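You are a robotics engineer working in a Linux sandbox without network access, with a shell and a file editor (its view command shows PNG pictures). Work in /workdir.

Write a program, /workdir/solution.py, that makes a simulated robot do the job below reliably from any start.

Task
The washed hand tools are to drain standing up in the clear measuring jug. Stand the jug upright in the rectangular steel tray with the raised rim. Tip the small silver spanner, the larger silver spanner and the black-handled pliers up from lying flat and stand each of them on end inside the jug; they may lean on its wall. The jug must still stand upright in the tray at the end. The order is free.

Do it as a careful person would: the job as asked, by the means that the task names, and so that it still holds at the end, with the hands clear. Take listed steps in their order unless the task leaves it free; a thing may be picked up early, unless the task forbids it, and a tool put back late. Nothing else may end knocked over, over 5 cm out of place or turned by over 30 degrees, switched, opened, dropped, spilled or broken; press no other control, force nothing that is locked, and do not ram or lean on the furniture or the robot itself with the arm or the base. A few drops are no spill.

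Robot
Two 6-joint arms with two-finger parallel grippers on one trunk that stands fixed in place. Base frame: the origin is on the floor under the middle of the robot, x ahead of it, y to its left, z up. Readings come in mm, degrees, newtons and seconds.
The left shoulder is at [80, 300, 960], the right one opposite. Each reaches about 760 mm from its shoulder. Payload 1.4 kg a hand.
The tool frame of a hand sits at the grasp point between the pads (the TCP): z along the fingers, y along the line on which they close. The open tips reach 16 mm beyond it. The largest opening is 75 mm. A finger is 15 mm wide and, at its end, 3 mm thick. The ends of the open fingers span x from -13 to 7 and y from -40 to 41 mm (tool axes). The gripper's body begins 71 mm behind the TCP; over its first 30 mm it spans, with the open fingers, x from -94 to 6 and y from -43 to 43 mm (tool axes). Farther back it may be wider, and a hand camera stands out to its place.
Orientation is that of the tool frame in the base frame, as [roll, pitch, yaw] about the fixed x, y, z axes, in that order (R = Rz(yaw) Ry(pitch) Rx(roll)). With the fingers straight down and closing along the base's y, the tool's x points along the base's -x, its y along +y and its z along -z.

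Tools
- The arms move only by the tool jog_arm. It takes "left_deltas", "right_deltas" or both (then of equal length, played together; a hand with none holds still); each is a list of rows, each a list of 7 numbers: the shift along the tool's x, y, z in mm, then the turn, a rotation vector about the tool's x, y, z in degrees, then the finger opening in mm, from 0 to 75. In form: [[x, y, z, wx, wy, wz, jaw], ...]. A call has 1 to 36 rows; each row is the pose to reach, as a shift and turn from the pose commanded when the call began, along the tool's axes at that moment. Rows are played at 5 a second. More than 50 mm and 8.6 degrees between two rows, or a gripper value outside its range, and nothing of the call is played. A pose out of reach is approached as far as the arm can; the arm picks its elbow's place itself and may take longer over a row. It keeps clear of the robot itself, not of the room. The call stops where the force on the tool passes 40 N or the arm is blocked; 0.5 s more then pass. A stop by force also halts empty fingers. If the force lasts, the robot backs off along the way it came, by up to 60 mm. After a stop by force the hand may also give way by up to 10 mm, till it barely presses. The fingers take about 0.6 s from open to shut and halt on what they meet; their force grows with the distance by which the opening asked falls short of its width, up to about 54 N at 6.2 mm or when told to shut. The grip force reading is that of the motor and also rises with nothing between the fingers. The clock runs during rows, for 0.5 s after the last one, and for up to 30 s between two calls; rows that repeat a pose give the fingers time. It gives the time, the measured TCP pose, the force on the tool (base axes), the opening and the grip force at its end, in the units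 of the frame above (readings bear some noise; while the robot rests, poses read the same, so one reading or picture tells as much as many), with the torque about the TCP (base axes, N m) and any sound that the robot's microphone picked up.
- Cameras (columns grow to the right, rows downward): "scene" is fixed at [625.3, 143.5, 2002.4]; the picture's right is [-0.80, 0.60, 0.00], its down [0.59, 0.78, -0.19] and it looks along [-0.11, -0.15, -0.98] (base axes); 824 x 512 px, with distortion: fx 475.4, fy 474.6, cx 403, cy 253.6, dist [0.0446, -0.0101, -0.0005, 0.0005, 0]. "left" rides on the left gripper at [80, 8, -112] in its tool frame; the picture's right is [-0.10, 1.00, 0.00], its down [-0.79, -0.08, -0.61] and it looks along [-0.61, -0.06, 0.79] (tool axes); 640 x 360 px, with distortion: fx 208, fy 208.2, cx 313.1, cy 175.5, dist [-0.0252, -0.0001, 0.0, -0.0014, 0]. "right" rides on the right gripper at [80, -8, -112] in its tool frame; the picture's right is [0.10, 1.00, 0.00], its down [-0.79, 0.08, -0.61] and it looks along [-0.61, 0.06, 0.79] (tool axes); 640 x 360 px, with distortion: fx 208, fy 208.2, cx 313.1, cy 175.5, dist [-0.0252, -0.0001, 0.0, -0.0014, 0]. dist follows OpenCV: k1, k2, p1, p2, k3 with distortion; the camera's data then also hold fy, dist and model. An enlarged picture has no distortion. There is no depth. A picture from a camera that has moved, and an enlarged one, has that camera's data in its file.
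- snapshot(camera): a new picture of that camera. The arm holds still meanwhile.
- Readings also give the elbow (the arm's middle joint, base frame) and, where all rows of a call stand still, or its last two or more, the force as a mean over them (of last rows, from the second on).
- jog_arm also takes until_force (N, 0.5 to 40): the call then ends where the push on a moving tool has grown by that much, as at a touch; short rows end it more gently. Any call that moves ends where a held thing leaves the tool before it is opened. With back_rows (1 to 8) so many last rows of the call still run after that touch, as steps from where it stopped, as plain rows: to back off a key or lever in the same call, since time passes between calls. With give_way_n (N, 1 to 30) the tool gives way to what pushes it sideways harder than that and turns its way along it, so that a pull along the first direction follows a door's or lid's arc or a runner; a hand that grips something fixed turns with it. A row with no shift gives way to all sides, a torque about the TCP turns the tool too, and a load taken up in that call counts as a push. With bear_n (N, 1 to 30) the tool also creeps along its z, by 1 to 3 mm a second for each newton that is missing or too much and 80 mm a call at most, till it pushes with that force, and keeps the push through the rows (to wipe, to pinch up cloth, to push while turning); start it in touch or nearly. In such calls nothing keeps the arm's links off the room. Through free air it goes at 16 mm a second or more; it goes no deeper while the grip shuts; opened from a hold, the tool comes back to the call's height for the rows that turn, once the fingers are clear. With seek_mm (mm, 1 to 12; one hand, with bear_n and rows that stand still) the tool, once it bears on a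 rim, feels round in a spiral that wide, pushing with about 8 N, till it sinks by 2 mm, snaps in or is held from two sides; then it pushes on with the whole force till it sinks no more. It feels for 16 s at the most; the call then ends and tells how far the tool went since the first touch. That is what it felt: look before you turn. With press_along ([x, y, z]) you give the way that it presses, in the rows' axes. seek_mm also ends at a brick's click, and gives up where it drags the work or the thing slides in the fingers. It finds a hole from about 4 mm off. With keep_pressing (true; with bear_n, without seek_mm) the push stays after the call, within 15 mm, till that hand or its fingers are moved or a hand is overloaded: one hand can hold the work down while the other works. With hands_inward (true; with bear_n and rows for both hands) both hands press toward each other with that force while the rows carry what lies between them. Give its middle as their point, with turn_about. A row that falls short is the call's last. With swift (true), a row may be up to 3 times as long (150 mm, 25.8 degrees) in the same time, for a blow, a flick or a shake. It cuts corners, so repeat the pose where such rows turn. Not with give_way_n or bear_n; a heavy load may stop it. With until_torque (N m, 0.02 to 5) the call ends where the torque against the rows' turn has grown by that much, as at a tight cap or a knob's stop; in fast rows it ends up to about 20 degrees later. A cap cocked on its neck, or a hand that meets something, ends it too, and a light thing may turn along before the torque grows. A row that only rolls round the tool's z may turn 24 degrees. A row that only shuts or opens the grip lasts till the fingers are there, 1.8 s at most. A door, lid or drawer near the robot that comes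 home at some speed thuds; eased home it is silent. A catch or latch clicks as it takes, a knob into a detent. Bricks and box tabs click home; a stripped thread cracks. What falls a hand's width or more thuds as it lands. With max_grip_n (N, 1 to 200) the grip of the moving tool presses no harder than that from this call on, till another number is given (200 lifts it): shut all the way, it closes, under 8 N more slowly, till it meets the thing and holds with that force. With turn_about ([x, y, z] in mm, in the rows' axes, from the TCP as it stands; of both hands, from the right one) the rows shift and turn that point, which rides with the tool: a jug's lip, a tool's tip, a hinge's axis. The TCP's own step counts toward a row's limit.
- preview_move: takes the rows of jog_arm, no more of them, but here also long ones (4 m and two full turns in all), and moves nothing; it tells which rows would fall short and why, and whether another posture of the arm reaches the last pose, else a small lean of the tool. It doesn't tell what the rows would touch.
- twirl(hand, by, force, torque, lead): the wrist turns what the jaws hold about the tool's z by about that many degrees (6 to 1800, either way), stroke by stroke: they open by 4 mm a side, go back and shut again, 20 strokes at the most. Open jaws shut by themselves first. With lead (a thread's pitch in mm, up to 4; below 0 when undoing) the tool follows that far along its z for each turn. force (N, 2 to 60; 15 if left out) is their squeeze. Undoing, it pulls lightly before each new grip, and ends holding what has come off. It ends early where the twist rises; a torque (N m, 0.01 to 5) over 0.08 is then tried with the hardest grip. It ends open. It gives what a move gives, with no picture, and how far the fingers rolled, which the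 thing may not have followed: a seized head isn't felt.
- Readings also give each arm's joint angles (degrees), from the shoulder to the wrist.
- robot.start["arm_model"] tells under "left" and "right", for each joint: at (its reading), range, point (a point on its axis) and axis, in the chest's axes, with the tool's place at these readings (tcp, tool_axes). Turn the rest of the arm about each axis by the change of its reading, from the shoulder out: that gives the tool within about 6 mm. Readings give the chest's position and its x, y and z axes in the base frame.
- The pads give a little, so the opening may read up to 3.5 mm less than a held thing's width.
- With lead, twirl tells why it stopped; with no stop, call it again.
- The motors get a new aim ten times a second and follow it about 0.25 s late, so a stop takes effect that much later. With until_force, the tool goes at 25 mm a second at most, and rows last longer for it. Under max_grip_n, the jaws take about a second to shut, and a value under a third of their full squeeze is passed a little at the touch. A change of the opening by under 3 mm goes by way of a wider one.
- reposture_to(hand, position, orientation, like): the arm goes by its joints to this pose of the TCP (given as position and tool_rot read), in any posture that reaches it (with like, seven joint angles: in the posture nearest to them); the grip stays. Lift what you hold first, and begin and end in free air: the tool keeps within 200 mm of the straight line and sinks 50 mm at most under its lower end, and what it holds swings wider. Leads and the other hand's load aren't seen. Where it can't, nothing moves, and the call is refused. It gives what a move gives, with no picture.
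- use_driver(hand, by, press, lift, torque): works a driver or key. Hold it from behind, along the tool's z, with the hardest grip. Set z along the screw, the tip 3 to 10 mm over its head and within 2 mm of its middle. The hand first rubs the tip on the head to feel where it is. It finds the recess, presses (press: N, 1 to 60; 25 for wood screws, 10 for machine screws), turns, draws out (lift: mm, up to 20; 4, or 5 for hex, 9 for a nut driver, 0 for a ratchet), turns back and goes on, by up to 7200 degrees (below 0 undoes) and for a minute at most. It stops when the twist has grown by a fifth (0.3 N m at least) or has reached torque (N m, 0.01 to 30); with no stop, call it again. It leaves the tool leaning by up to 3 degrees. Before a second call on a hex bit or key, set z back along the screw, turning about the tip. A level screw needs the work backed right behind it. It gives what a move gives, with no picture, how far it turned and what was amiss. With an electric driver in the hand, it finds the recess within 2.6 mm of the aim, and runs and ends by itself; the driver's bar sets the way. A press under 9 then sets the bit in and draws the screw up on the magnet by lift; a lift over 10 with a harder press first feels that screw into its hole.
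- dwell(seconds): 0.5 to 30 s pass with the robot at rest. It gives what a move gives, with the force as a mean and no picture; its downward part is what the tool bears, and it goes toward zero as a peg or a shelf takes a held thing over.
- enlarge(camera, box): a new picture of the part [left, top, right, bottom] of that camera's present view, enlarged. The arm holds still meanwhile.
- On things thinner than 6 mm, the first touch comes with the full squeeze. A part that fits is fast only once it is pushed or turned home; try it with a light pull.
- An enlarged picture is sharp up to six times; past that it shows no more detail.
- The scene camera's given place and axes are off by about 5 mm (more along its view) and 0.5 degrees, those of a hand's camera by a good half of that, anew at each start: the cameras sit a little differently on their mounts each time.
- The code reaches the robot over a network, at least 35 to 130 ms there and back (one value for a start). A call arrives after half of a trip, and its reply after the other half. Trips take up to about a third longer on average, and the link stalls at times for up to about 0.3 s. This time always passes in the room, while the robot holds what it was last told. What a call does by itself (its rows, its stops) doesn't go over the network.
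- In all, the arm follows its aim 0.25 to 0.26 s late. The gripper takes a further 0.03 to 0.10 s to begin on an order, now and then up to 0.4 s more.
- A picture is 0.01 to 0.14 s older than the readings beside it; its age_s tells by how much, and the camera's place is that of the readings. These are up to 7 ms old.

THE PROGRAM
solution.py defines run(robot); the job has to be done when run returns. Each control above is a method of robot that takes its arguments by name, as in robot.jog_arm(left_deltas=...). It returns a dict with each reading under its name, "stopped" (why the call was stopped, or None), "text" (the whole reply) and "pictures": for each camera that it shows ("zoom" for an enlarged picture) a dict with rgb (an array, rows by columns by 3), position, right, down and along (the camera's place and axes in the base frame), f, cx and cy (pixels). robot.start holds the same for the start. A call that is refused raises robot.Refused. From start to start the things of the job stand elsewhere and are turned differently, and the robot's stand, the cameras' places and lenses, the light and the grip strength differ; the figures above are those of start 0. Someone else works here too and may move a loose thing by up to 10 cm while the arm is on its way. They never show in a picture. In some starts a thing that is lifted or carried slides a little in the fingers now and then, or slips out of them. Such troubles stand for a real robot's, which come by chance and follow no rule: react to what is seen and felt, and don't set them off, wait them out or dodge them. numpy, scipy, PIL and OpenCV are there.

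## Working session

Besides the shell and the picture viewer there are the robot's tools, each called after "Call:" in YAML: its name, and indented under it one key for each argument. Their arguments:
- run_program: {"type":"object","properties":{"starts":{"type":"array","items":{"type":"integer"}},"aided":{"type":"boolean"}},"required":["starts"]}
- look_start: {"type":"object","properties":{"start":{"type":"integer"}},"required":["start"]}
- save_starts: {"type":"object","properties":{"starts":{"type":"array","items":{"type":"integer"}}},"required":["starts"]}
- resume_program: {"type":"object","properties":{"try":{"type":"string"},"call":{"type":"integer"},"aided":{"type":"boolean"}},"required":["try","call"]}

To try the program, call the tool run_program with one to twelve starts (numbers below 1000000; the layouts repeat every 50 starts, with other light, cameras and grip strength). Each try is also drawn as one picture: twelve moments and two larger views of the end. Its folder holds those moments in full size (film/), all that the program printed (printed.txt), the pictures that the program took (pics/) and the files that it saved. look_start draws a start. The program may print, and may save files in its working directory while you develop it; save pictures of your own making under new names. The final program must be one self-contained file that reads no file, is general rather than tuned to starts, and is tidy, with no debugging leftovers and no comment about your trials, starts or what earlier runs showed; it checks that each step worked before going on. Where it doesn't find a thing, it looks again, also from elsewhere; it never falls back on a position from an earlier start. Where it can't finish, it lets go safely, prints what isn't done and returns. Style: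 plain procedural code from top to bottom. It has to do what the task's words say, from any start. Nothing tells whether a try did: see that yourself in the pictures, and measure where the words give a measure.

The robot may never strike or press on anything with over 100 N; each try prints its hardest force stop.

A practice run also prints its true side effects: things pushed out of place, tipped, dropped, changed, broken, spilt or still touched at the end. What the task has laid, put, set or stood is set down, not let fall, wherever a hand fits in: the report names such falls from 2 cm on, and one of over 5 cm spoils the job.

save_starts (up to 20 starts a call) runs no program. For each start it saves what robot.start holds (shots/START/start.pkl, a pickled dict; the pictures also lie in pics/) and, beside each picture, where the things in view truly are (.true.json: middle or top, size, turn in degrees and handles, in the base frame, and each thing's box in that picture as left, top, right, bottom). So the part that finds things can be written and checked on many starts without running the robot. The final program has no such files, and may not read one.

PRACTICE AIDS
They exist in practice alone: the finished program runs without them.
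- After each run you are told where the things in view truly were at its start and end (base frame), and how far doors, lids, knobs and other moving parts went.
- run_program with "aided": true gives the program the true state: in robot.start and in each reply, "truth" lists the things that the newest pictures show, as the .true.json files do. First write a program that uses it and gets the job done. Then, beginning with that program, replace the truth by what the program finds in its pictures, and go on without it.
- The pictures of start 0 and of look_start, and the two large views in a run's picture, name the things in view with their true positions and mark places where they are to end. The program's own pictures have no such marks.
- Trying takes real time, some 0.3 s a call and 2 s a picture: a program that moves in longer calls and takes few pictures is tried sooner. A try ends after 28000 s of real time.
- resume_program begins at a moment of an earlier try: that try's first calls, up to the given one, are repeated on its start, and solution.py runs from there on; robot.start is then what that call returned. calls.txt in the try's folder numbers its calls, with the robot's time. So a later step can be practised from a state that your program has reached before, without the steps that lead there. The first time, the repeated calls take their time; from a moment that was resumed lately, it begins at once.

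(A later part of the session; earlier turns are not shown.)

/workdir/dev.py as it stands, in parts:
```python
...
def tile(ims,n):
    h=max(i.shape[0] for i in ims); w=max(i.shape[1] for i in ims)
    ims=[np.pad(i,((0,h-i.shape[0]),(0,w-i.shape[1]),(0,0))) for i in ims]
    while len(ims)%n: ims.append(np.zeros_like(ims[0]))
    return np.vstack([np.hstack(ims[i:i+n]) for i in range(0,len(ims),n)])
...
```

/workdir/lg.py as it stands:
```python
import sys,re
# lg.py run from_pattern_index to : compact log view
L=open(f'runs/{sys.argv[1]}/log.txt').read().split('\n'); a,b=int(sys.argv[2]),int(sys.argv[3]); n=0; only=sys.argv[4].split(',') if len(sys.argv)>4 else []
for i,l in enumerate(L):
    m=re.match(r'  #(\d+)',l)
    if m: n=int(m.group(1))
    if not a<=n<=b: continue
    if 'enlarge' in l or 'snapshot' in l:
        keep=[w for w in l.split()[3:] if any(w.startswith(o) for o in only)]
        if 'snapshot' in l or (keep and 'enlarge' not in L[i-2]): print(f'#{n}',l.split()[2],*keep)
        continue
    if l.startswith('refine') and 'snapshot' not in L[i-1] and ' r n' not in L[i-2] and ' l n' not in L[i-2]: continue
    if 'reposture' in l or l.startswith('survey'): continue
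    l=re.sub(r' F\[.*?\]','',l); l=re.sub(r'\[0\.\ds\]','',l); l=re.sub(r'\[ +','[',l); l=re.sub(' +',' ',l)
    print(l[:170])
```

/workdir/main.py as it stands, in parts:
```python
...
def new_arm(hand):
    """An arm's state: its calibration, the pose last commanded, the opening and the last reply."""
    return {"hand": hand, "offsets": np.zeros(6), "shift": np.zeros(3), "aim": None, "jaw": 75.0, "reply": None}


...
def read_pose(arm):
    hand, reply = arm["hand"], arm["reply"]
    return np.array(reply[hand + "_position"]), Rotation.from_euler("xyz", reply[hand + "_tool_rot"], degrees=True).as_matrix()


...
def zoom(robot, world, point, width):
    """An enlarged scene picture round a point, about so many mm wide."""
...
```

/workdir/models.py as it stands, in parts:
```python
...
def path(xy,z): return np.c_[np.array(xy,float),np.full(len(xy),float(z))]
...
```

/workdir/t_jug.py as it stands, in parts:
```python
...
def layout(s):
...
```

View /workdir/start0/pics/000_scene.png

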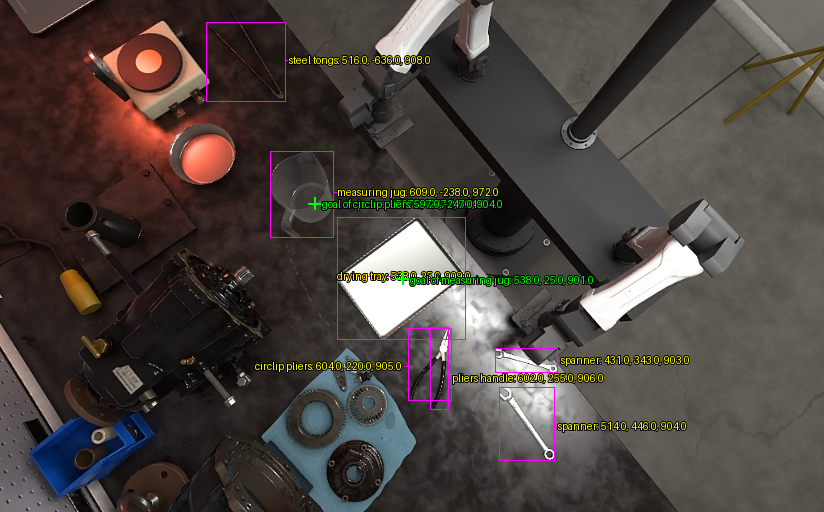

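```bash
cd /workdir; cat t_jug.py; (python3 t_tools.py 0 1 2 3 4 5 6 7 8 9 > /tmp/a.txt &  python3 t_tools.py 10 11 12 13 14 15 16 17 18 19 > /tmp/b.txt; wait); cat /tmp/a.txt /tmp/b.txt; python3 -c "
from t_jug import *
for s in range(20):
    w=layout(s); print(s,w['edge'],{n[:2]:(np.round(t['place']).astype(int).tolist(),int(t['flipped'])) for n,t in w['things'].items()})
"
```

```text
from t_find import *
import json
def layout(s):
    t=json.load(open(f'shots/{s}/pics/000_scene.true.json'))['things']; T={}; edge=None
    for x in t:
        n={'measuring jug':'jug','circlip pliers':'pliers','drying tray':'tray'}.get(x['name'])
        if x['name']=='spanner': n='small' if x['size'][0]<160 else 'large'
        if n and 'centre' in x: T[n]=x
        if x['name']=='spanners drawer': edge=x['handles'][0][0]+15
    w={'things':{N[k]:{'place':true_place(T,k),'flipped':False} for k in T},'edge':edge}
    if 'tray' not in w['things']: w['things']['tray']={'place':np.array([620,-40,0.]),'flipped':False}
    if edge is None: w['edge']=w['things']['pliers']['place'][0]-250
    return w
if __name__=='__main__':
  print(apply(forward('left',PARKED),hand_points(75)).min(0),forward('left',PARKED)[0])
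  for s in range(20):
    w=layout(s); a=new_arm('right'); t=time.time(); p=plan_jug(w,a)
    if p is None: print(s,None); continue
    j=w['things']['jug']['place']; tray=on_bench(w['things']['tray']['place'])[0]
    print(s,int(w['edge']),len(pinches(w,a)),'ang',int(azimuth(p[0][0])),'tilt',int(np.degrees(np.arccos(-p[0][1][2,2]))),'twist',p[1][2]-j[2],'handle',int(wrap(p[1][2]-azimuth(tray-arm_base('left')))),joints_for(a,chain(on_bench(j),p[0])),joints_for(a,chain(on_bench(p[1]),p[0])),round(time.time()-t,1),[None if v is None else int(np.linalg.norm(v[0]-tray)) for v in [viewpoint(w,a,tray,r) for r in(-80,0,80)]])
0 sm:a24b0 az30 lean-4>14>20 f8 x-51 0s | la:a24b0 az-15 lean-3>18>26 f16 x55 0s | pl:RELAY(a-20b12 29,54) a24b12 az0 lean-4>8>18 f4 x-68 0s
1 sm:a24b0 az45 lean-2>22>24 f4 x47 0s | la:RELAY(a0b0 30,-40) a24b0 az-45 lean-7>8>16 f18 x-61 0s | pl:a24b0 az45 lean-13>8>24 f16 x-68 0s
2 sm:a30b0 az15 lean-13>8>30 f16 x-68 0s | la:a12b0 az-45 lean-10>8>16 f18 x-58 0s | pl:a24b0 az0 lean-10>8>18 f4 x-68 0s
3 sm:RELAY(a20b0 53,5) a18b0 az15 lean-10>8>24 f4 x64 2s | la:RAKE(80) a12b0 az0 lean-4>8>16 f18 x-58 0s | pl:RELAY(a-10b42 84,-24) a16b-12 az0 lean-10>8>24 f16 x-66 0s
4 sm:a24b0 az15 lean-2>16>20 f8 x47 0s | la:RELAY(a10b0 36,-6) a12b0 az-30 lean1>22>28 f16 x-58 0s | pl:a24b-12 az15 lean-10>8>18 f4 x-68 0s
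5 sm:RELAY(a10b0 30,-23) a30b0 az45 lean-8>10>16 f18 x-52 0s | la:a12b0 az-60 lean-7>8>16 f18 x-58 0s | pl:a8b-12 az-60 lean8>8>18 f4 x-64 0s
6 sm:a18b0 az60 lean-11>28>30 f16 x45 0s | la:a18b0 az-15 lean8>8>16 f18 x-59 0s | pl:RELAY(a-20b0 87,13) a24b0 az15 lean2>8>18 f4 x-68 0s
7 sm:a24b0 az45 lean-7>14>20 f8 x-51 0s | la:a24b0 az0 lean1>22>26 f16 x55 0s | pl:a0b-30 az15 lean13>16>18 f4 x-62 0s
8 sm:a24b0 az15 lean-5>10>16 f18 x-51 0s | la:RAKE(80) a24b0 az-30 lean-13>8>28 f16 x-61 0s | pl:a16b36 az15 lean-4>8>24 f16 x-66 0s
9 sm:RAKE(70) a12b0 az15 lean-5>10>16 f18 x-64 1s | la:FAIL 0s | pl:a8b42 az15 lean-8>10>18 f4 x-65 0s
10 sm:a24b0 az0 lean-7>8>16 f18 x-51 0s | la:RAKE(140) a18b0 az-30 lean-10>8>24 f4 x53 0s | pl:a16b-42 az-15 lean-10>8>18 f4 x-65 0s
11 sm:a24b0 az45 lean-7>14>20 f8 x-51 0s | la:RELAY(a20b0 25,13) a24b0 az0 lean1>22>26 f16 x55 1s | pl:a24b12 az15 lean2>8>18 f4 x-68 0s
12 sm:a24b0 az15 lean1>22>24 f4 x47 0s | la:RELAY(a-20b0 93,37) a24b0 az-45 lean-13>8>16 f18 x-61 0s | pl:RELAY(a10b-12 41,30) a24b12 az15 lean-0>12>24 f16 x-68 1s
13 sm:RELAY(a0b0 9,-69) a24b0 az45 lean-5>22>24 f4 x47 1s | la:a24b0 az-15 lean2>8>16 f18 x55 0s | pl:a8b0 az45 lean1>10>24 f16 x-64 0s
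14 sm:RELAY(a0b0 8,40) a24b0 az45 lean-2>22>24 f4 x47 0s | la:a12b0 az-60 lean-7>8>16 f18 x-58 0s | pl:a24b-22 az15 lean-7>8>18 f4 x-67 0s
15 sm:a24b0 az45 lean-7>14>20 f8 x-51 0s | la:RELAY(a0b0 6,33) a24b0 az-45 lean-10>8>16 f18 x-61 0s | pl:a16b22 az45 lean8>8>18 f4 x-66 0s
16 sm:a24b0 az60 lean-19>14>20 f8 x-51 0s | la:a24b0 az-45 lean-7>8>16 f18 x55 0s | pl:a16b36 az60 lean10>10>24 f16 x-66 0s
17 sm:a24b0 az15 lean-5>10>16 f18 x-51 0s | la:a12b0 az-30 lean-3>18>26 f16 x52 0s | pl:a16b12 az15 lean-1>8>18 f4 x-66 0s
18 sm:a24b0 az45 lean-5>22>24 f4 x47 0s | la:RELAY(a20b0 33,-3) a12b0 az-60 lean-8>10>16 f18 x52 1s | pl:a24b-22 az15 lean-7>8>18 f4 x-67 0s
19 sm:RELAY(a20b0 23,-4) a24b0 az15 lean-11>10>30 f16 x-51 0s | la:a24b0 az0 lean-10>8>28 f16 x-61 0s | pl:a16b-36 az-15 lean-10>8>18 f4 x-65 0s
0 373.0 {'ju': ([597, -247, 36], 0), 'sm': ([431, 343, -52], 0), 'la': ([514, 446, -92], 0), 'pl': ([591, 235, -144], 0), 'tr': ([538, 25, -180], 0)}
1 373.0 {'ju': ([491, -389, 167], 0), 'sm': ([429, 489, -80], 0), 'la': ([439, 332, -5], 0), 'pl': ([633, 369, 77], 0), 'tr': ([495, 66, 104], 0)}
2 373.0 {'ju': ([470, -457, -61], 0), 'sm': ([439, 290, -41], 0), 'la': ([530, 250, -90], 0), 'pl': ([650, 342, 71], 0), 'tr': ([536, -76, -130], 0)}
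3 473.0 {'ju': ([548, -343, -99], 0), 'sm': ([512, 139, -125], 0), 'la': ([594, 333, -82], 0), 'pl': ([743, 161, 84], 0), 'tr': ([620, -40, 0], 0)}
4 373.0 {'ju': ([526, -465, -23], 0), 'sm': ([449, 369, -95], 0), 'la': ([524, 206, 81], 0), 'pl': ([644, 239, 67], 0), 'tr': ([540, -13, -4], 0)}
5 323.0 {'ju': ([543, -300, 148], 0), 'sm': ([382, 266, -22], 0), 'la': ([490, 261, 83], 0), 'pl': ([591, 317, 101], 0), 'tr': ([437, -6, -4], 0)}
6 323.0 {'ju': ([538, -264, -45], 0), 'sm': ([528, 293, 94], 0), 'la': ([432, 326, 82], 0), 'pl': ([600, 467, 62], 0), 'tr': ([458, 30, 59], 0)}
7 373.0 {'ju': ([512, -279, 86], 0), 'sm': ([423, 445, -53], 0), 'la': ([524, 435, -91], 0), 'pl': ([635, 335, 103], 0), 'tr': ([527, 67, 138], 0)}
8 473.0 {'ju': ([719, -379, 145], 0), 'sm': ([510, 298, -70], 0), 'la': ([620, 290, -77], 0), 'pl': ([681, 248, -90], 0), 'tr': ([573, -16, 116], 0)}
9 473.0 {'ju': ([538, -317, -68], 0), 'sm': ([573, 326, 91], 0), 'la': ([630, 350, -90], 0), 'pl': ([685, 308, -85], 0), 'tr': ([652, 22, 110], 0)}
10 473.0 {'ju': ([539, -280, 68], 0), 'sm': ([535, 327, -68], 0), 'la': ([650, 377, -90], 0), 'pl': ([740, 400, 100], 0), 'tr': ([625, 28, -153], 0)}
11 373.0 {'ju': ([455, -357, -48], 0), 'sm': ([483, 345, 87], 0), 'la': ([536, 284, 92], 0), 'pl': ([606, 266, -70], 0), 'tr': ([478, 0, 69], 0)}
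12 373.0 {'ju': ([506, -271, -21], 0), 'sm': ([421, 448, 142], 0), 'la': ([602, 322, 23], 0), 'pl': ([597, 484, -90], 0), 'tr': ([560, 101, -101], 0)}
13 373.0 {'ju': ([569, -275, 80], 0), 'sm': ([430, 292, -171], 0), 'la': ([448, 423, 118], 0), 'pl': ([651, 315, 59], 0), 'tr': ([508, 61, -44], 0)}
14 373.0 {'ju': ([485, -345, -34], 0), 'sm': ([430, 352, -160], 0), 'la': ([537, 257, -87], 0), 'pl': ([625, 311, 96], 0), 'tr': ([471, 28, -11], 0)}
15 373.0 {'ju': ([471, -381, 137], 0), 'sm': ([442, 462, 86], 0), 'la': ([463, 234, 12], 0), 'pl': ([581, 348, -90], 0), 'tr': ([493, 4, -138], 0)}
16 323.0 {'ju': ([574, -273, 176], 0), 'sm': ([384, 437, 84], 0), 'la': ([470, 373, -84], 0), 'pl': ([542, 455, -95], 0), 'tr': ([480, 45, -153], 0)}
17 373.0 {'ju': ([618, -396, 174], 0), 'sm': ([435, 221, 66], 0), 'la': ([518, 302, -92], 0), 'pl': ([581, 248, -90], 0), 'tr': ([535, -64, 123], 0)}
18 373.0 {'ju': ([518, -250, 58], 0), 'sm': ([406, 431, -69], 0), 'la': ([537, 328, -87], 0), 'pl': ([639, 384, 97], 0), 'tr': ([494, 28, 160], 0)}
19 473.0 {'ju': ([578, -373, -30], 0), 'sm': ([498, 332, 79], 0), 'la': ([597, 254, 54], 0), 'pl': ([745, 238, 78], 0), 'tr': ([587, -60, -31], 0)}
```

```bash
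cd /workdir; python3 lg.py 012_start16 120 200 pl
```

```text
#120 scene pliers[561,455,905]y-95t0z898
plan_pick(left pliers) -> grip(a16 b36 [-66.4 -26.3 18.3]) 
 #123 t207.8 l n16 err [-1. 2.6 3.7] [1.1 -0.2 -0.2] at [527.7 529.1 967.3] w37.8/38 g0.0 
#124 left pliers[561,455,905]y-95t0z898
refine(pic pliers [549.2 458.1 265. ] False (4,4,1.50) 200) -> (0.62,[547. 449.1 269.2]) 
 #125 t210.1 l n8 err [-1. 3.8 0.5] [-0.3 -0.2 0.1] at [520.6 519.8 936.8] w37.8/38 g0.1 
 #126 t210.8 l n1 err [-1.4 6.5 0.5] [-0. -0.6 0.4] at [521.4 518.4 937. ] w37.8/38 g0.2 
 #127 t211.5 l n1 err [-1.4 6.4 4. ] [-0. -0.6 0.5] at [521.5 518.5 937.1] w37.8/38 g0.0 
 #128 t212.3 l n1 err [-1.4 6.7 8. ] [0.1 -1. 0.5] at [521.3 518.9 936.5] w37.8/38 g0.0 
 #129 t213.1 l n1 err [-1.5 6.7 11.7] [-0.1 -1.2 0.5] at [521.4 518.5 936.9] w37.6/38 g0.2 
lower_to_touch(left 902.26) -> True 
touch_bench(left ([521.7 515.9 918.3],.)) -> True 
 #130 t213.8 l n1 err [-1.4 5.1 8.6] [-0. -1.2 0.4] at [521.4 517.3 933.3] w27.8/28 g0.1 
 #131 t214.8 l n1 err [0.9 0.4 8.3] [-0.1 -1.2 -0.2] at [523.5 512.4 933.3] w19.2/20 g0.0 
 #132 t215.7 l n1 err [0.2 -0.3 7.1] [-0.2 -1. -0.2] at [522.7 511.7 931.8] w0.0/0 g46.3 
 #133 t217.9 l n8 err [1.3 -2.9 4.5] [-0.4 -0.7 -0.2] at [522.9 512.8 968. ] w38.1/38 g0.0 
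pick_up(left pliers grip(a16 b36 [-66.4 -26.3 18.3])) -> the fingers missed the pliers 
 #134 t221.6 l n16 err [3.2 1.6 1. ] [-0.1 -0.4 -0.1] at [151.7 568.8 1103.3] w38.1/38 g0.0 
#136 scene pliers[561,455,905]y-95t0z898
plan_pick(left pliers) -> grip(a16 b36 [-66.4 -26.3 18.3]) 
 #139 t226.9 l n16 err [-1.8 1.6 1.3] [0.3 0.3 -0.1] at [527.3 528.1 964.8] w38.1/38 g0.0 
#140 left pliers[561,455,905]y-95t0z898
refine(pic pliers [549.1 458.2 264.9] False (4,4,1.50) 200) -> (0.59,[544.1 449.3 269.5]) 
 #141 t229.4 l n9 err [0.3 4.1 0.5] [-0.2 -0.7 0.1] at [518.7 520.2 937.2] w38.1/38 g0.0 
 #142 t230.2 l n1 err [0.5 6.6 0.3] [-0.1 -0.8 0.3] at [518.5 518.9 936.7] w38.1/38 g0.0 
 #143 t230.9 l n1 err [0.5 6.7 4. ] [0. -0.9 0.3] at [518.5 518.9 937.1] w37.9/38 g0.0 
 #144 t231.7 l n1 err [0.5 6.8 7.8] [-0.3 -1.3 0.4] at [518.4 518.9 937. ] w37.9/38 g0.1 
 #145 t232.4 l n1 err [0.3 6.9 11.9] [-0.4 -1.6 0.4] at [518.2 518.9 936.1] w37.9/38 g0.1 
lower_to_touch(left 902.26) -> True 
touch_bench(left ([518.4 516. 918.3],.)) -> True 
 #146 t233.2 l n1 err [-0. 5.4 8.8] [-0.5 -1.5 0.3] at [517.6 517.3 933.3] w27.8/28 g0.1 
 #147 t234.2 l n1 err [1.5 1.8 7.1] [-0. -1. -0.2] at [519.6 513. 931.7] w19.9/20 g0.1 
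 #148 t235.1 l n1 err [1.7 1.4 6.7] [0.1 -0.9 -0.2] at [519.5 513.3 931.3] w0.2/0 g46.3 
 #149 t237.3 l n8 err [1.1 -3.8 1.4] [-0.8 -0.4 0. ] at [519.5 512.2 965.3] w38.1/38 g0.1 
pick_up(left pliers grip(a16 b36 [-66.4 -26.3 18.3])) -> the fingers missed the pliers 
 #150 t240.8 l n15 err [3. 2.5 0.3] [-0.1 -0.4 0.2] at [151.6 569.5 1103. ] w38.1/38 g0.1 
#152 scene pliers[561,455,905]y-95t0z898
plan_pick(left pliers) -> grip(a16 b36 [-66.4 -26.3 18.3]) 
 #155 t246.0 l n16 err [-0.6 2.1 4.1] [0.7 -0.4 0.1] at [528.5 528.6 968.1] w38.1/38 g0.1 
#156 left pliers[561,455,905]y-95t0z898
refine(pic pliers [549.2 458.1 264.9] False (4,4,1.50) 200) -> (0.63,[552.1 450.8 268.4]) 
 #157 t248.3 l n8 err [-1.3 2.5 0.8] [-0.4 -0.3 -0.1] at [526.7 520.9 937.6] w37.8/38 g0.0 
 #158 t249.0 l n1 err [-1.5 5. 0.8] [-0.2 -0.3 0.1] at [527.1 519.5 936.5] w38.1/38 g0.1 
 #159 t249.8 l n1 err [-1.6 4.9 4.3] [-0.1 -0.4 0.1] at [527.2 519.6 936.5] w38.1/38 g0.1 
 #160 t250.6 l n1 err [-1.8 5.2 8. ] [-0.2 -0.5 0.2] at [526.8 520.1 936.6] w38.1/38 g0.1 
 #161 t251.3 l n1 err [-2. 5.2 11.9] [-0. -0.8 0.3] at [526.8 519.8 936.7] w37.8/38 g0.0 
lower_to_touch(left 902.26) -> True 
touch_bench(left ([527.8 518. 918.3],.)) -> True 
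 #162 t252.2 l n1 err [0.4 0.6 10.1] [0.1 -0.8 -0.3] at [529.1 515.2 934.3] w28.0/28 g0.0 
 #163 t253.0 l n1 err [-0.2 0.6 6.6] [-0.1 -0.5 0.2] at [529. 515.3 931. ] w19.8/20 g0.0 
 #164 t253.9 l n1 err [0.8 -0.1 7.8] [-0.6 -1. 0.2] at [529.5 515. 932.6] w0.0/0 g45.7 
 #165 t256.1 l n8 err [1. -2.6 2.9] [-0.5 -0.6 0.2] at [528.6 515.1 966.5] w38.0/38 g0.1 
pick_up(left pliers grip(a16 b36 [-66.4 -26.3 18.3])) -> the fingers missed the pliers 
 #166 t259.9 l n16 err [2.9 1. 0.1] [-0.1 -0.3 -0.1] at [151.4 568.2 1102.6] w38.0/38 g0.2 
#168 scene pliers[562,453,905]y-98t0z898
plan_pick(left pliers) -> grip(a16 b42 [-66.6 -27.9 17.8]) 
 #171 t265.2 l n16 err [-0.1 3.2 6.9] [1.2 -0.8 -0. ] at [532.2 530.5 969.4] w38.0/38 g0.1 
#172 left pliers[562,453,905]y-98t0z898
refine(pic pliers [550.5 457.3 261.9] False (4,4,1.50) 200) -> (0.66,[555.4 449.6 265.3]) 
 #173 t267.5 l n8 err [-2.7 3. 0.6] [-0.6 0.2 0.4] at [530.5 521.2 937.5] w38.0/38 g0.1 
 #174 t268.3 l n1 err [-4.2 5.7 0.5] [-0.6 0.2 0.5] at [531.2 520.7 937.1] w38.0/38 g0.1 
 #175 t269.0 l n1 err [-2.5 3.5 4.1] [-0.5 -0.1 0.4] at [533.2 518.8 937.7] w38.0/38 g0.0 
 #176 t269.8 l n1 err [-2.4 3.7 7.9] [-0.6 -0.2 0.5] at [533. 519. 937.5] w38.0/38 g0.0 
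 #177 t270.5 l n1 err [-2.6 3.9 11.7] [-1.1 -0.6 0.4] at [532.9 518.9 936.9] w38.1/38 g0.1 
lower_to_touch(left 901.81) -> True 
touch_bench(left ([533. 518.2 917.8],.)) -> True 
 #178 t271.5 l n1 err [-1.5 2.3 8.6] [-0.8 -1. 0.2] at [534. 517.2 933.6] w27.8/28 g0.0 
 #179 t272.7 l n1 err [-0.4 0.9 6.4] [-0.2 -0.6 0.2] at [535.2 516.6 931.6] w19.9/20 g0.1 
 #180 t273.6 l n1 err [-0.1 1. 5.7] [-0.3 -0.6 0.1] at [535.2 516.3 931.3] w0.0/0 g45.8 
 #181 t275.8 l n8 err [0.1 -2.9 -1.2] [-0.9 -0. -0.1] at [533. 514.6 961.4] w37.8/38 g0.1 
pick_up(left pliers grip(a16 b42 [-66.6 -27.9 17.8])) -> the fingers missed the pliers 
 #182 t279.6 l n16 err [1.9 1.8 0.5] [-0.1 -0.6 0.1] at [150.5 569. 1102.8] w37.8/38 g0.0 
#184 scene pliers[564,451,905]y-103t0z898
plan_pick(left pliers) -> None 
plan_relay(left pliers) -> (grip(a20 b-12 [-35.1 -19.8 18. ]),[522. 460. 300.]) 
 #187 t287.2 l n26 err [-2.3 -1.5 3.1] [-0.1 -0.5 0.1] at [433.3 576.4 1018.3] w37.8/38 g0.0 
 #188 t290.0 l n11 err [-1.6 0.1 3.3] [-0.2 -0.3 0.3] at [539.5 495.2 966. ] w37.8/38 g0.0 
#189 left pliers[564,451,905]y-103t0z898
refine(pic pliers [552.5 456.7 257. ] False (4,4,1.50) 200) -> (0.39,[552. 455.2 256.7]) 
 #190 t292.5 l n9 err [-0.1 0.8 7.1] [-0.2 -0.7 0.4] at [540.9 494.5 938.8] w37.8/38 g0.1 
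 #191 t293.2 l n1 err [-0.1 1.3 7. ] [-0.2 -0.7 0.4] at [540.9 494.5 938.8] w37.8/38 g0.1 
 #192 t294.0 l n1 err [-0. 0.7 5.8] [-0.2 -0.5 0.4] at [540.6 494.5 932.8] w37.8/38 g0.0 
 #193 t294.8 l n1 err [0.7 0.6 8. ] [-0.1 -0.6 0.3] at [541.3 493.9 931.1] w37.8/38 g0.6 
 #194 t295.5 l n1 err [0.1 2.2 12. ] [0.5 -0.6 0.3] at [540.5 495.4 931. ] w37.8/38 g0.8 
lower_to_touch(left 902.04) -> True 
touch_bench(left ([540.8 493.8 918. ],.)) -> True 
 #195 t296.5 l n1 err [0.3 1.6 10.7] [0.8 -0.7 0.2] at [540.6 495.3 929.4] w28.0/28 g0.7 
 #196 t297.2 l n1 err [0.3 1.5 10. ] [0.6 -0.6 0.3] at [541.1 494.9 928.9] w19.9/20 g0.1 
 #197 t298.2 l n1 err [1. 1.4 9.4] [0.9 -0.8 0.2] at [541.5 494.5 928. ] w9.2/0 g59.9 
 #198 t300.5 l n9 err [-6.5 -2.5 -11.4] [-0.4 2.2 -0. ] at [534.5 491.8 945.9] w9.2/0 g60.3 
pick_up(left pliers grip(a20 b-12 [-35.1 -19.8 18. ])) -> None 
 #199 t303.5 l n12 err [-3.1 -2.6 -5.5] [-1.7 0.8 0. ] at [484.3 478.1 947.4] w9.2/0 g59.6 
 #200 t305.6 l n8 err [1. -0.3 3.2] [-0.3 -0.1 -0.2] at [488.4 480.1 929.7] w9.1/0 g59.9 
```

```bash
cd /workdir; cat > solution.py <<'E'
import sys
sys.path.insert(0,'/workdir')
import main, numpy as np
def run(robot):
    robot.snapshot(camera='left')
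    w={'scene':robot.snapshot(camera='scene')['pictures']['scene']}
    main.zoom(robot,w,np.array([530,510,910.]),250)
    for o in (28,20,0):
        r=robot.jog_arm(left_deltas=[[0,0,0,0,0,0,o]])
        print(r['left_position'],r['left_grip_width'])
        robot.snapshot(camera='left')
E
sed -n 125,133p runs/012_start16/calls.txt | cut -c1-200
```

```text
125 210.1 s jog_arm
126 210.8 s jog_arm
127 211.5 s jog_arm
128 212.3 s jog_arm
129 213.1 s jog_arm
130 213.8 s jog_arm
131 214.8 s jog_arm
132 215.7 s jog_arm
133 217.9 s jog_arm
```

Call:
resume_program:
  try: "012_start16"
  call: 129
  aided: true

```text
start 16: the program ran to its end; ended at 216 s after 9 calls; force stops 0; side effects: none; picture: runs/013_start16/film.png
truly, at the start (base frame, mm): measuring jug middle [559.0, -272.0, 972.0], turned 176.0 degrees; drying tray top [480.0, 45.0, 901.0], turned -153.0 degrees; spanner middle [384.0, 437.0, 903.0], turned 84.0 degrees; oil jug top [574.0, -273.0, 904.0], turned 176.0 degrees; spanner middle [470.0, 373.0, 904.0], turned -84.0 degrees; circlip pliers middle [561.0, 455.0, 905.0], turned -95.0 degrees; steel tongs middle [466.0, -636.0, 908.0], turned -90.0 degrees; pliers handle middle [533.0, 476.0, 906.0], turned to -0.0 degrees (shut 0.0, open 14.0); drying tray middle [480.0, 45.0, 909.0], turned -153.0 degrees; neutral switch middle [689.0, 154.0, 910.0], turned -135.0 degrees; spanners drawer middle [510.0, -300.0, 740.0], slid to 0.0 (shut 0.0, open 400.0); pump drive gear middle [711.0, 204.0, 907.0], turned -96.0 degrees; pump ring gear middle [716.0, 204.0, 907.0], turned -95.0 degrees; breather middle [692.0, 133.0, 907.0], turned 37.0 degrees; heater dial middle [555.0, -768.0, 936.0], turned to 0.0 degrees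 (shut 0.0, open 90.0)
truly, at the end (base frame, mm): measuring jug middle [484.0, 31.0, 976.0], turned -126.0 degrees; drying tray top [480.0, 45.0, 901.0], turned -153.0 degrees; spanner middle [524.0, 49.0, 976.0], turned 178.0 degrees; oil jug top [493.0, 43.0, 908.0], turned -126.0 degrees; spanner middle [515.0, 35.0, 988.0], turned -36.0 degrees; circlip pliers middle [561.0, 455.0, 905.0], turned -95.0 degrees; pliers handle middle [533.0, 476.0, 906.0], turned to -0.0 degrees (shut 0.0, open 14.0); soak pan middle [665.0, 685.0, 925.0], turned -90.0 degrees; inspection cover middle [450.0, 760.0, 904.0], turned -90.0 degrees; pump drive gear middle [711.0, 204.0, 907.0], turned -96.0 degrees; pump ring gear middle [716.0, 204.0, 907.0], turned -95.0 degrees; pump housing middle [818.0, 297.0, 918.0], turned -90.0 degrees; steel tongs middle [466.0, -636.0, 908.0], turned -90.0 degrees; neutral switch middle [689.0, 154.0, 910.0], turned -135.0 degrees; gauge lifter middle [730.0, 841.0, 1011.0], slid to -0.0 (shut 0.0, open 20.0); blue shop towel middle [799.0, 229.0, 900.0], its own corners [[679.0, 332.0, 902.0], [681.0, 79.0, 900.0], [938.0, 118.0, 901.0], [908.0, 389.0, 900.0]], 100% lying open
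truly, parts that move: pliers handle turns from 0 (shut) to 14 (open) degrees: -0 at the start, -0 to -0 on the way, -0 at the end; spanners drawer slides from 0 (shut) to 400 (open) mm: 0 at the start, 0 to 0 on the way, 0 at the end; heater dial turns from 0 (shut) to 90 (open) degrees: 0 at the start, 0 to 0 on the way, 0 at the end; bolted input shaft turns from 0 (shut) to 360 (open) degrees: 0 at the start, 0 to 0 on the way, 0 at the end; bolt shank slides from 0 (shut) to 42 (open) mm: 0 at the start, 0 to 0 on the way, 0 at the end; outer mounting bolt turns from 0 (shut) to 9474 (open) degrees: 0 at the start, 0 to 0 on the way, 0 at the end; bearings drawer slides from 0 (shut) to 400 (open) mm: 0 at the start, 0 to 0 on the way, 0 at the end; bolt shank slides from 0 (shut) to 63 (open) mm: 0 at the start, 0 to 0 on the way, 0 at the end
[521.2, 506.6, 918.6] 27.7
[523.3, 501.9, 918.0] 19.7
[522.4, 501.3, 917.1] 0.3
```

```bash
cd /workdir; ls runs/013_start16/pics; python3 -c "
from dev import *
import glob
fs=sorted(glob.glob('runs/013_start16/pics/*.png'))
ims=[cv2.imread(f) for f in fs if 'scene' not in f]
ims=[cv2.resize(i,(800,int(800*i.shape[0]/i.shape[1]))) for i in ims]
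ims=[(255*(i/255)**0.6).astype(np.uint8) for i in ims]
cv2.imwrite('pics/a.png',tile(ims[-5:][:2]+ims[-2:],2))
"
```

```text
154_left.json
154_left.png
155_scene.json
155_scene.png
156_zoom.json
156_zoom.png
158_left.json
158_left.png
160_left.json
160_left.png
162_left.json
162_left.png
```

View /workdir/pics/a.png

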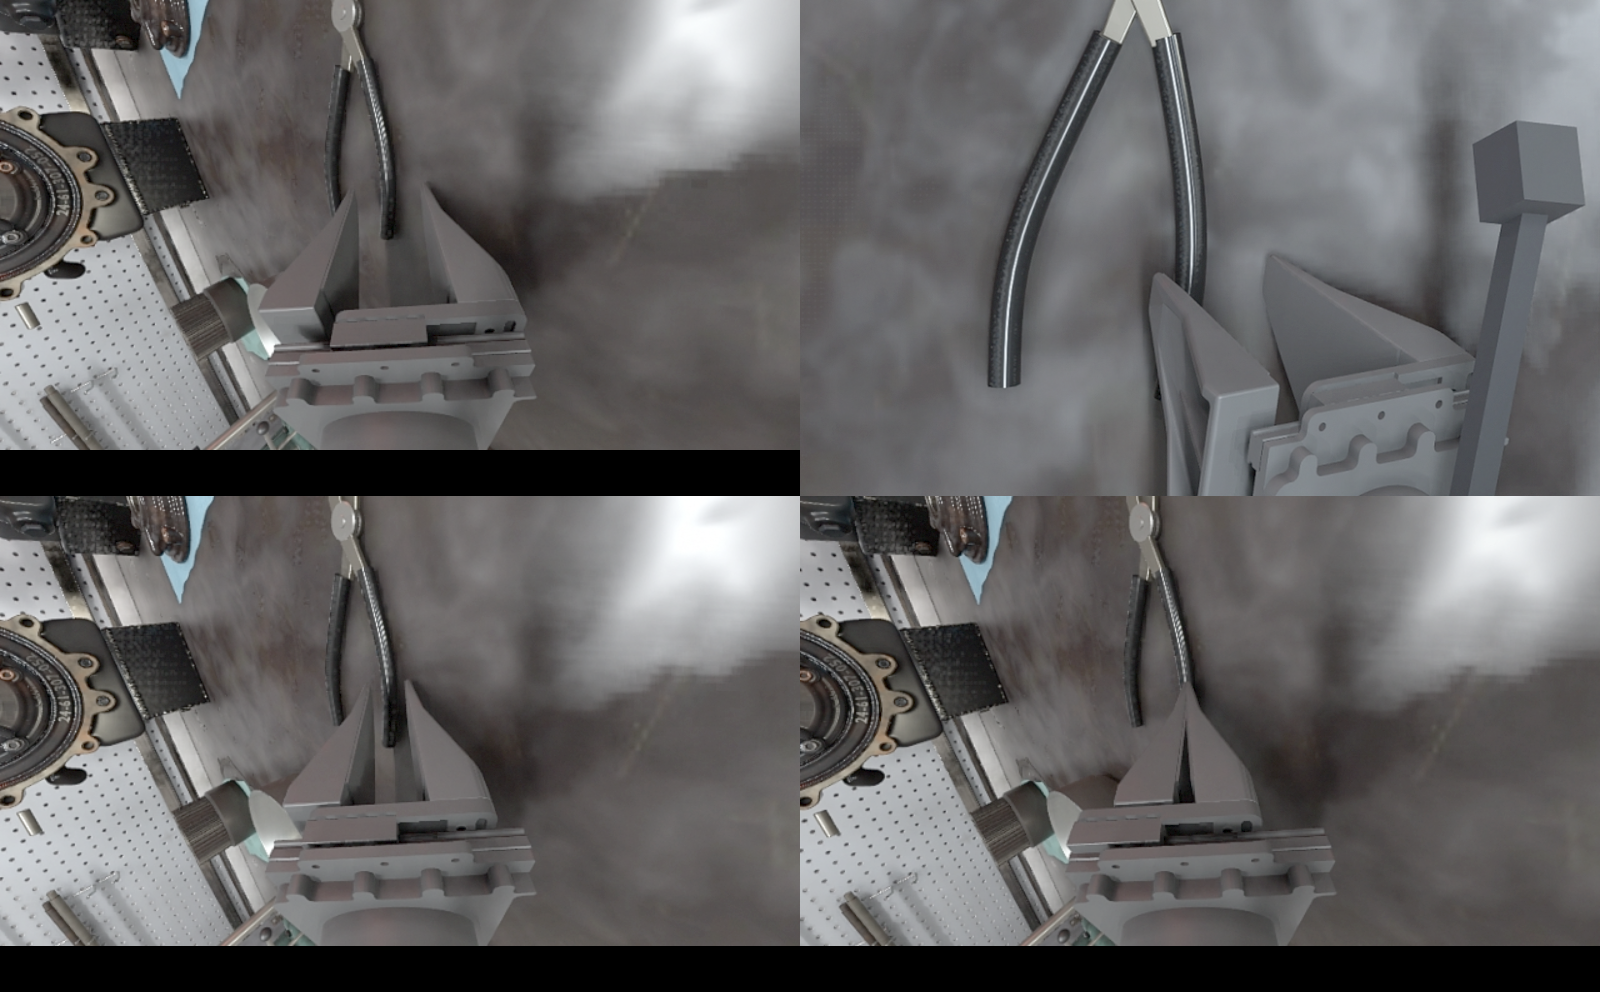

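```bash
cd /workdir; cat > solution.py <<'E'
import sys
sys.path.insert(0,'/workdir')
import main, numpy as np, devwrap
from main import *
def run(robot):
    arm=new_arm('left'); arm['reply']=robot.start
    R=read_pose(arm)[1]
    def go(d,o,n=1):
        r=robot.jog_arm(left_deltas=[[*map(float,R.T@np.array(d)*(i+1)/n),0,0,0,o] for i in range(n)])
        print(r['left_position'],r['left_grip_width'],r['left_gripper_force'],r['left_force'],r['stopped'])
    go([0,0,-3],28); go([0,0,-3],20); go([0,0,-3],15); go([0,0,0],0)
    robot.snapshot(camera='left')
    go([0,0,70],0,8)
    robot.snapshot(camera='left')
    go([-100,0,50],0,5)
    go([0,100,0],0,3)
    go([0,-100,0],0,3)
    robot.snapshot(camera='left')
E
```

```text
(no output)
```

Call:
resume_program:
  try: "012_start16"
  call: 129
  aided: true

```text
start 16: the program ran to its end; ended at 223 s after 11 calls; force stops 0; side effects: none; picture: runs/014_start16/film.png
truly, at the start (base frame, mm): measuring jug middle [559.0, -272.0, 972.0], turned 176.0 degrees; drying tray top [480.0, 45.0, 901.0], turned -153.0 degrees; spanner middle [384.0, 437.0, 903.0], turned 84.0 degrees; oil jug top [574.0, -273.0, 904.0], turned 176.0 degrees; spanner middle [470.0, 373.0, 904.0], turned -84.0 degrees; circlip pliers middle [561.0, 455.0, 905.0], turned -95.0 degrees; steel tongs middle [466.0, -636.0, 908.0], turned -90.0 degrees; pliers handle middle [533.0, 476.0, 906.0], turned to -0.0 degrees (shut 0.0, open 14.0); drying tray middle [480.0, 45.0, 909.0], turned -153.0 degrees; neutral switch middle [689.0, 154.0, 910.0], turned -135.0 degrees; spanners drawer middle [510.0, -300.0, 740.0], slid to 0.0 (shut 0.0, open 400.0); pump drive gear middle [711.0, 204.0, 907.0], turned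 -96.0 degrees; pump ring gear middle [716.0, 204.0, 907.0], turned -95.0 degrees; breather middle [692.0, 133.0, 907.0], turned 37.0 degrees; heater dial middle [555.0, -768.0, 936.0], turned to 0.0 degrees (shut 0.0, open 90.0)
truly, at the end (base frame, mm): measuring jug middle [484.0, 31.0, 976.0], turned -126.0 degrees; drying tray top [480.0, 45.0, 901.0], turned -153.0 degrees; spanner middle [524.0, 49.0, 976.0], turned 178.0 degrees; oil jug top [493.0, 43.0, 908.0], turned -126.0 degrees; spanner middle [515.0, 35.0, 988.0], turned -36.0 degrees; circlip pliers middle [561.0, 454.0, 905.0], turned -96.0 degrees; pliers handle middle [533.0, 476.0, 906.0], turned to -0.0 degrees (shut 0.0, open 14.0); inspection cover middle [450.0, 760.0, 904.0], turned -90.0 degrees; soak pan middle [665.0, 685.0, 925.0], turned -90.0 degrees; steel tongs middle [466.0, -636.0, 908.0], turned -90.0 degrees; pump drive gear middle [711.0, 204.0, 907.0], turned -96.0 degrees; pump ring gear middle [716.0, 204.0, 907.0], turned -95.0 degrees; neutral switch middle [689.0, 154.0, 910.0], turned -135.0 degrees; drying tray middle [480.0, 45.0, 909.0], turned -153.0 degrees; pump housing middle [818.0, 297.0, 918.0], turned -90.0 degrees; breather middle [692.0, 133.0, 907.0], turned 37.0 degrees
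truly, parts that move: pliers handle turns from 0 (shut) to 14 (open) degrees: -0 at the start, -0 to 0.2 on the way, -0 at the end; spanners drawer slides from 0 (shut) to 400 (open) mm: 0 at the start, 0 to 0 on the way, 0 at the end; heater dial turns from 0 (shut) to 90 (open) degrees: 0 at the start, 0 to 0 on the way, 0 at the end; gauge lifter slides from 0 (shut) to 20 (open) mm: -0 at the start, -0 to -0 on the way, -0 at the end; hosed input shaft turns from 0 (shut) to 360 (open) degrees: -0 at the start, -0 to -0 on the way, -0 at the end
[521.0, 506.4, 918.4] 27.6 0.0 [1.2, 4.5, 5.5] None
[522.4, 504.8, 915.8] 19.8 0.0 [0.7, 3.5, 4.2] None
[522.4, 504.6, 913.9] 14.5 0.1 [2.2, 4.7, 5.1] None
[525.7, 504.6, 916.0] 0.0 40.8 [1.7, 4.3, 4.3] None
[523.3, 500.2, 974.1] 0.0 40.6 [-3.6, -3.1, -0.7] None
[427.8, 503.6, 1017.3] 0.0 40.9 [4.0, 4.8, 1.3] None
[424.0, 549.7, 1024.1] 0.0 40.6 [-6.3, -9.6, -5.1] None
[424.7, 451.9, 1020.2] 0.0 40.7 [5.0, 5.6, 1.5] None
```

```bash
cd /workdir; python3 lg.py 012_start16 200 300 pl,ju,sm,la; grep -n "calibrate" runs/012_start1*/log.txt | cut -c1-200
```

```text
 #200 t305.6 l n8 err [1. -0.3 3.2] [-0.3 -0.1 -0.2] at [488.4 480.1 929.7] w9.1/0 g59.9 
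 #201 t306.4 l n1 err [2.2 -0.3 2.5] [-0.2 -0.3 -0.1] at [488.5 480.3 929.2] w9.1/0 g59.8 
 #202 t307.1 l n1 err [1.9 0. 6.2] [0.3 -0.5 -0.2] at [487.8 481.4 929.2] w9.1/0 g59.6 
 #203 t307.9 l n1 err [1.7 0.4 9.9] [0.6 -0.5 -0.3] at [488. 481.3 929.1] w9.1/0 g60.1 
 #204 t308.7 l n1 err [1.7 0.6 13.9] [1.2 -0.4 -0.4] at [488. 482. 928.9] w9.2/0 g59.7 
lower_to_touch(left 902.04) -> True 
touch_bench(left ([487.3 480.4 918. ],.)) -> True 
 #205 t309.6 l n1 err [7.6 3.6 15.1] [2.7 -2. -0.7] at [493.9 484.8 930.4] w30.3/30 g0.1 
 #206 t312.0 l n9 err [-0.5 0.8 2.2] [0.5 0.1 -0.4] at [486.5 481.2 965.3] w30.3/30 g0.1 
lay_down(left pliers grip(a20 b-12 [-35.1 -19.8 18. ]) [522. 460. 300.]) -> None 
 #207 t318.0 l n27 err [-0.2 0.1 0.7] [-0.4 0.7 -0.2] at [148.6 567.6 1103.2] w30.3/30 g0.1 
#209 scene jug[484,31,976]y-126t0z904 small[524,49,976]y178t74z906 large[515,35,988]y-36t65z907 pliers[533,470,905]y-59t0z898
plan_pick(left pliers) -> grip(a24 b12 [-67.9 -20. 17.9]) 
 #212 t323.2 l n17 err [-3.1 0.6 1.9] [0.5 0. -0.1] at [469.3 510.7 964.2] w38.3/38 g0.2 
#213 left jug[484,31,976]y-126t0z904 small[524,49,976]y178t74z906 large[515,35,988]y-36t65z907 pliers[533,470,905]y-59t0z898
refine(pic pliers [524.9 462. 301.2] False (4,4,1.50) 200) -> (0.63,[531.4 458.9 301.9]) 
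 #214 t325.7 l n9 err [-0.5 1.7 5.9] [0.6 -0.4 -0.4] at [478.4 507.5 937. ] w38.3/38 g0.0 
 #215 t326.9 l n1 err [-1. 1. 0.2] [0.2 -0.1 -0. ] at [477.8 505.6 931.1] w38.3/38 g0.1 
 #216 t327.6 l n1 err [-1.1 1.2 4.2] [0.2 -0.1 -0. ] at [477.5 505.4 930.6] w38.3/38 g0.4 
 #217 t328.4 l n1 err [-1.1 1.2 8. ] [-0.2 -0.4 0.1] at [477.4 505.6 930.5] w38.3/38 g0.0 
 #218 t329.1 l n1 err [-1.3 1.4 11.8] [-0.7 -1. 0.4] at [477.3 505.5 930.8] w38.3/38 g0.4 
lower_to_touch(left 901.95) -> True 
touch_bench(left ([478.5 505.9 917.9],.)) -> True 
 #219 t330.1 l n1 err [-1.1 1.1 10.8] [-0.5 -0.9 0.2] at [477.3 505.1 929.6] w28.3/28 g0.0 
 #220 t331.0 l n1 err [-1. 1.1 9.8] [-0.4 -0.8 0.4] at [477.1 505.5 928.7] w20.6/20 g0.2 
 #221 t332.0 l n1 err [-1. 0.9 9.4] [-0.3 -0.7 0.2] at [477.5 505.1 928.2] w9.3/0 g60.1 
 #222 t334.4 l n9 err [-4.6 -0.1 -8. ] [-0.1 1.6 0.2] at [474.4 505.3 949.2] w9.2/0 g60.2 
pick_up(left pliers grip(a24 b12 [-67.9 -20. 17.9])) -> None 
 #223 t340.6 l n28 err [-0.8 2.4 -18.9] [1.4 3.8 0.2] at [495.2 157.9 1242.5] w9.1/0 g60.2 
 #224 t344.0 l n14 err [-4.9 2.7 -16.2] [1.8 2.9 -0.2] at [497.1 77.1 1225.2] w9.1/0 g59.7 
#225 scene jug[484,31,976]y-126t0z904 small[524,49,976]y178t74z906 large[515,35,988]y-36t65z907 pliers[500,30,1151]y-167t87z1061
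refine(pic jug [499.1 44.1 234.1]) -> (0.25,[498.9 44.8 233. ]) 
 #226 t350.2 l n28 err [4.8 -2.7 7.8] [-0.4 -1.7 -0.2] at [518. 69.4 1089.6] w9.1/0 g60.2 
 #227 t352.0 l n6 err [8.2 -4.2 15.4] [-1.1 -2.9 -0.2] at [515.6 70.6 1089. ] w9.1/0 g60.0 
 #228 t352.8 l n1 err [9.9 -5.7 18.4] [-1.5 -3.6 -0.1] at [517.7 69.5 1088.2] w9.1/0 g60.0 
 #229 t353.5 l n1 err [11.2 -5.6 21.7] [-1.8 -4.1 -0.1] at [518.9 68.4 1088. ] w9.1/0 g59.8 
lower_to_touch(left 1045.24) -> True 
 #230 t354.4 l n1 err [2.6 -1.7 7.4] [-0.4 -1.1 -0.1] at [510.8 72.5 1072.8] w23.3/23 g0.0 
 #231 t356.8 l n9 err [3.7 -2.2 -0.9] [-0. -0.3 -0.2] at [490.8 83.1 1078.7] w23.3/23 g0.0 
 #232 t359.4 l n10 err [-1. 0.9 0.5] [-0.1 -0.4 -0.2] at [486.1 86.1 1150.3] w23.3/23 g0.0 
stand_in_jug(left pliers grip(a24 b12 [-67.9 -20. 17.9])) -> None 
 #233 t364.9 l n25 err [1.1 2. 1.3] [0.4 -0.1 0.1] at [149.6 568.9 1103.3] w23.3/23 g0.1 
#235 scene jug[485,31,976]y-127t0z904 small[518,40,973]y146t73z904 large[506,37,985]y-43t60z907 pliers[495,38,986]y123t61z901
#238 scene jug[485,31,976]y-127t0z904 small[518,40,973]y146t73z904 large[506,37,985]y-43t60z907 pliers[495,38,986]y123t61z901

runs/012_start10/log.txt:47:calibrate(right (pic,pic,pic) {tray:{place:[624.2 30.1 26.9],flipped:False,fit:0.91},large spanner:{place:[646.6 377.2 269.7],flipped:True,fit:0.73},small spann) -> (0.51,0
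runs/012_start10/log.txt:48:calibrate_hand(right) -> True [1.7s]
runs/012_start10/log.txt:73:calibrate(left (pic,pic,pic,pic,pic) {tray:{place:[624.2 30.2 26.8],flipped:False,fit:0.91},large spanner:{place:[646.6 377.2 269.7],flipped:True,fit:0.73},smal) -> (0.45,0
runs/012_start10/log.txt:74:calibrate_hand(left) -> True [2.3s]
runs/012_start16/log.txt:41:calibrate(right (pic,pic,pic) {tray:{place:[487.  46.4 27.1],flipped:False,fit:0.86},large spanner:{place:[476. 377.1 275.7],flipped:False,fit:0.71},small spann) -> (0.47,0
runs/012_start16/log.txt:42:calibrate_hand(right) -> True [1.6s]
runs/012_start16/log.txt:67:calibrate(left (pic,pic,pic,pic,pic) {tray:{place:[485.9 49.1 27. ],flipped:False,fit:0.86},large spanner:{place:[476. 377.1 275.7],flipped:False,fit:0.71},smal) -> (0.42,0
runs/012_start16/log.txt:68:calibrate_hand(left) -> True [2.4s]
```

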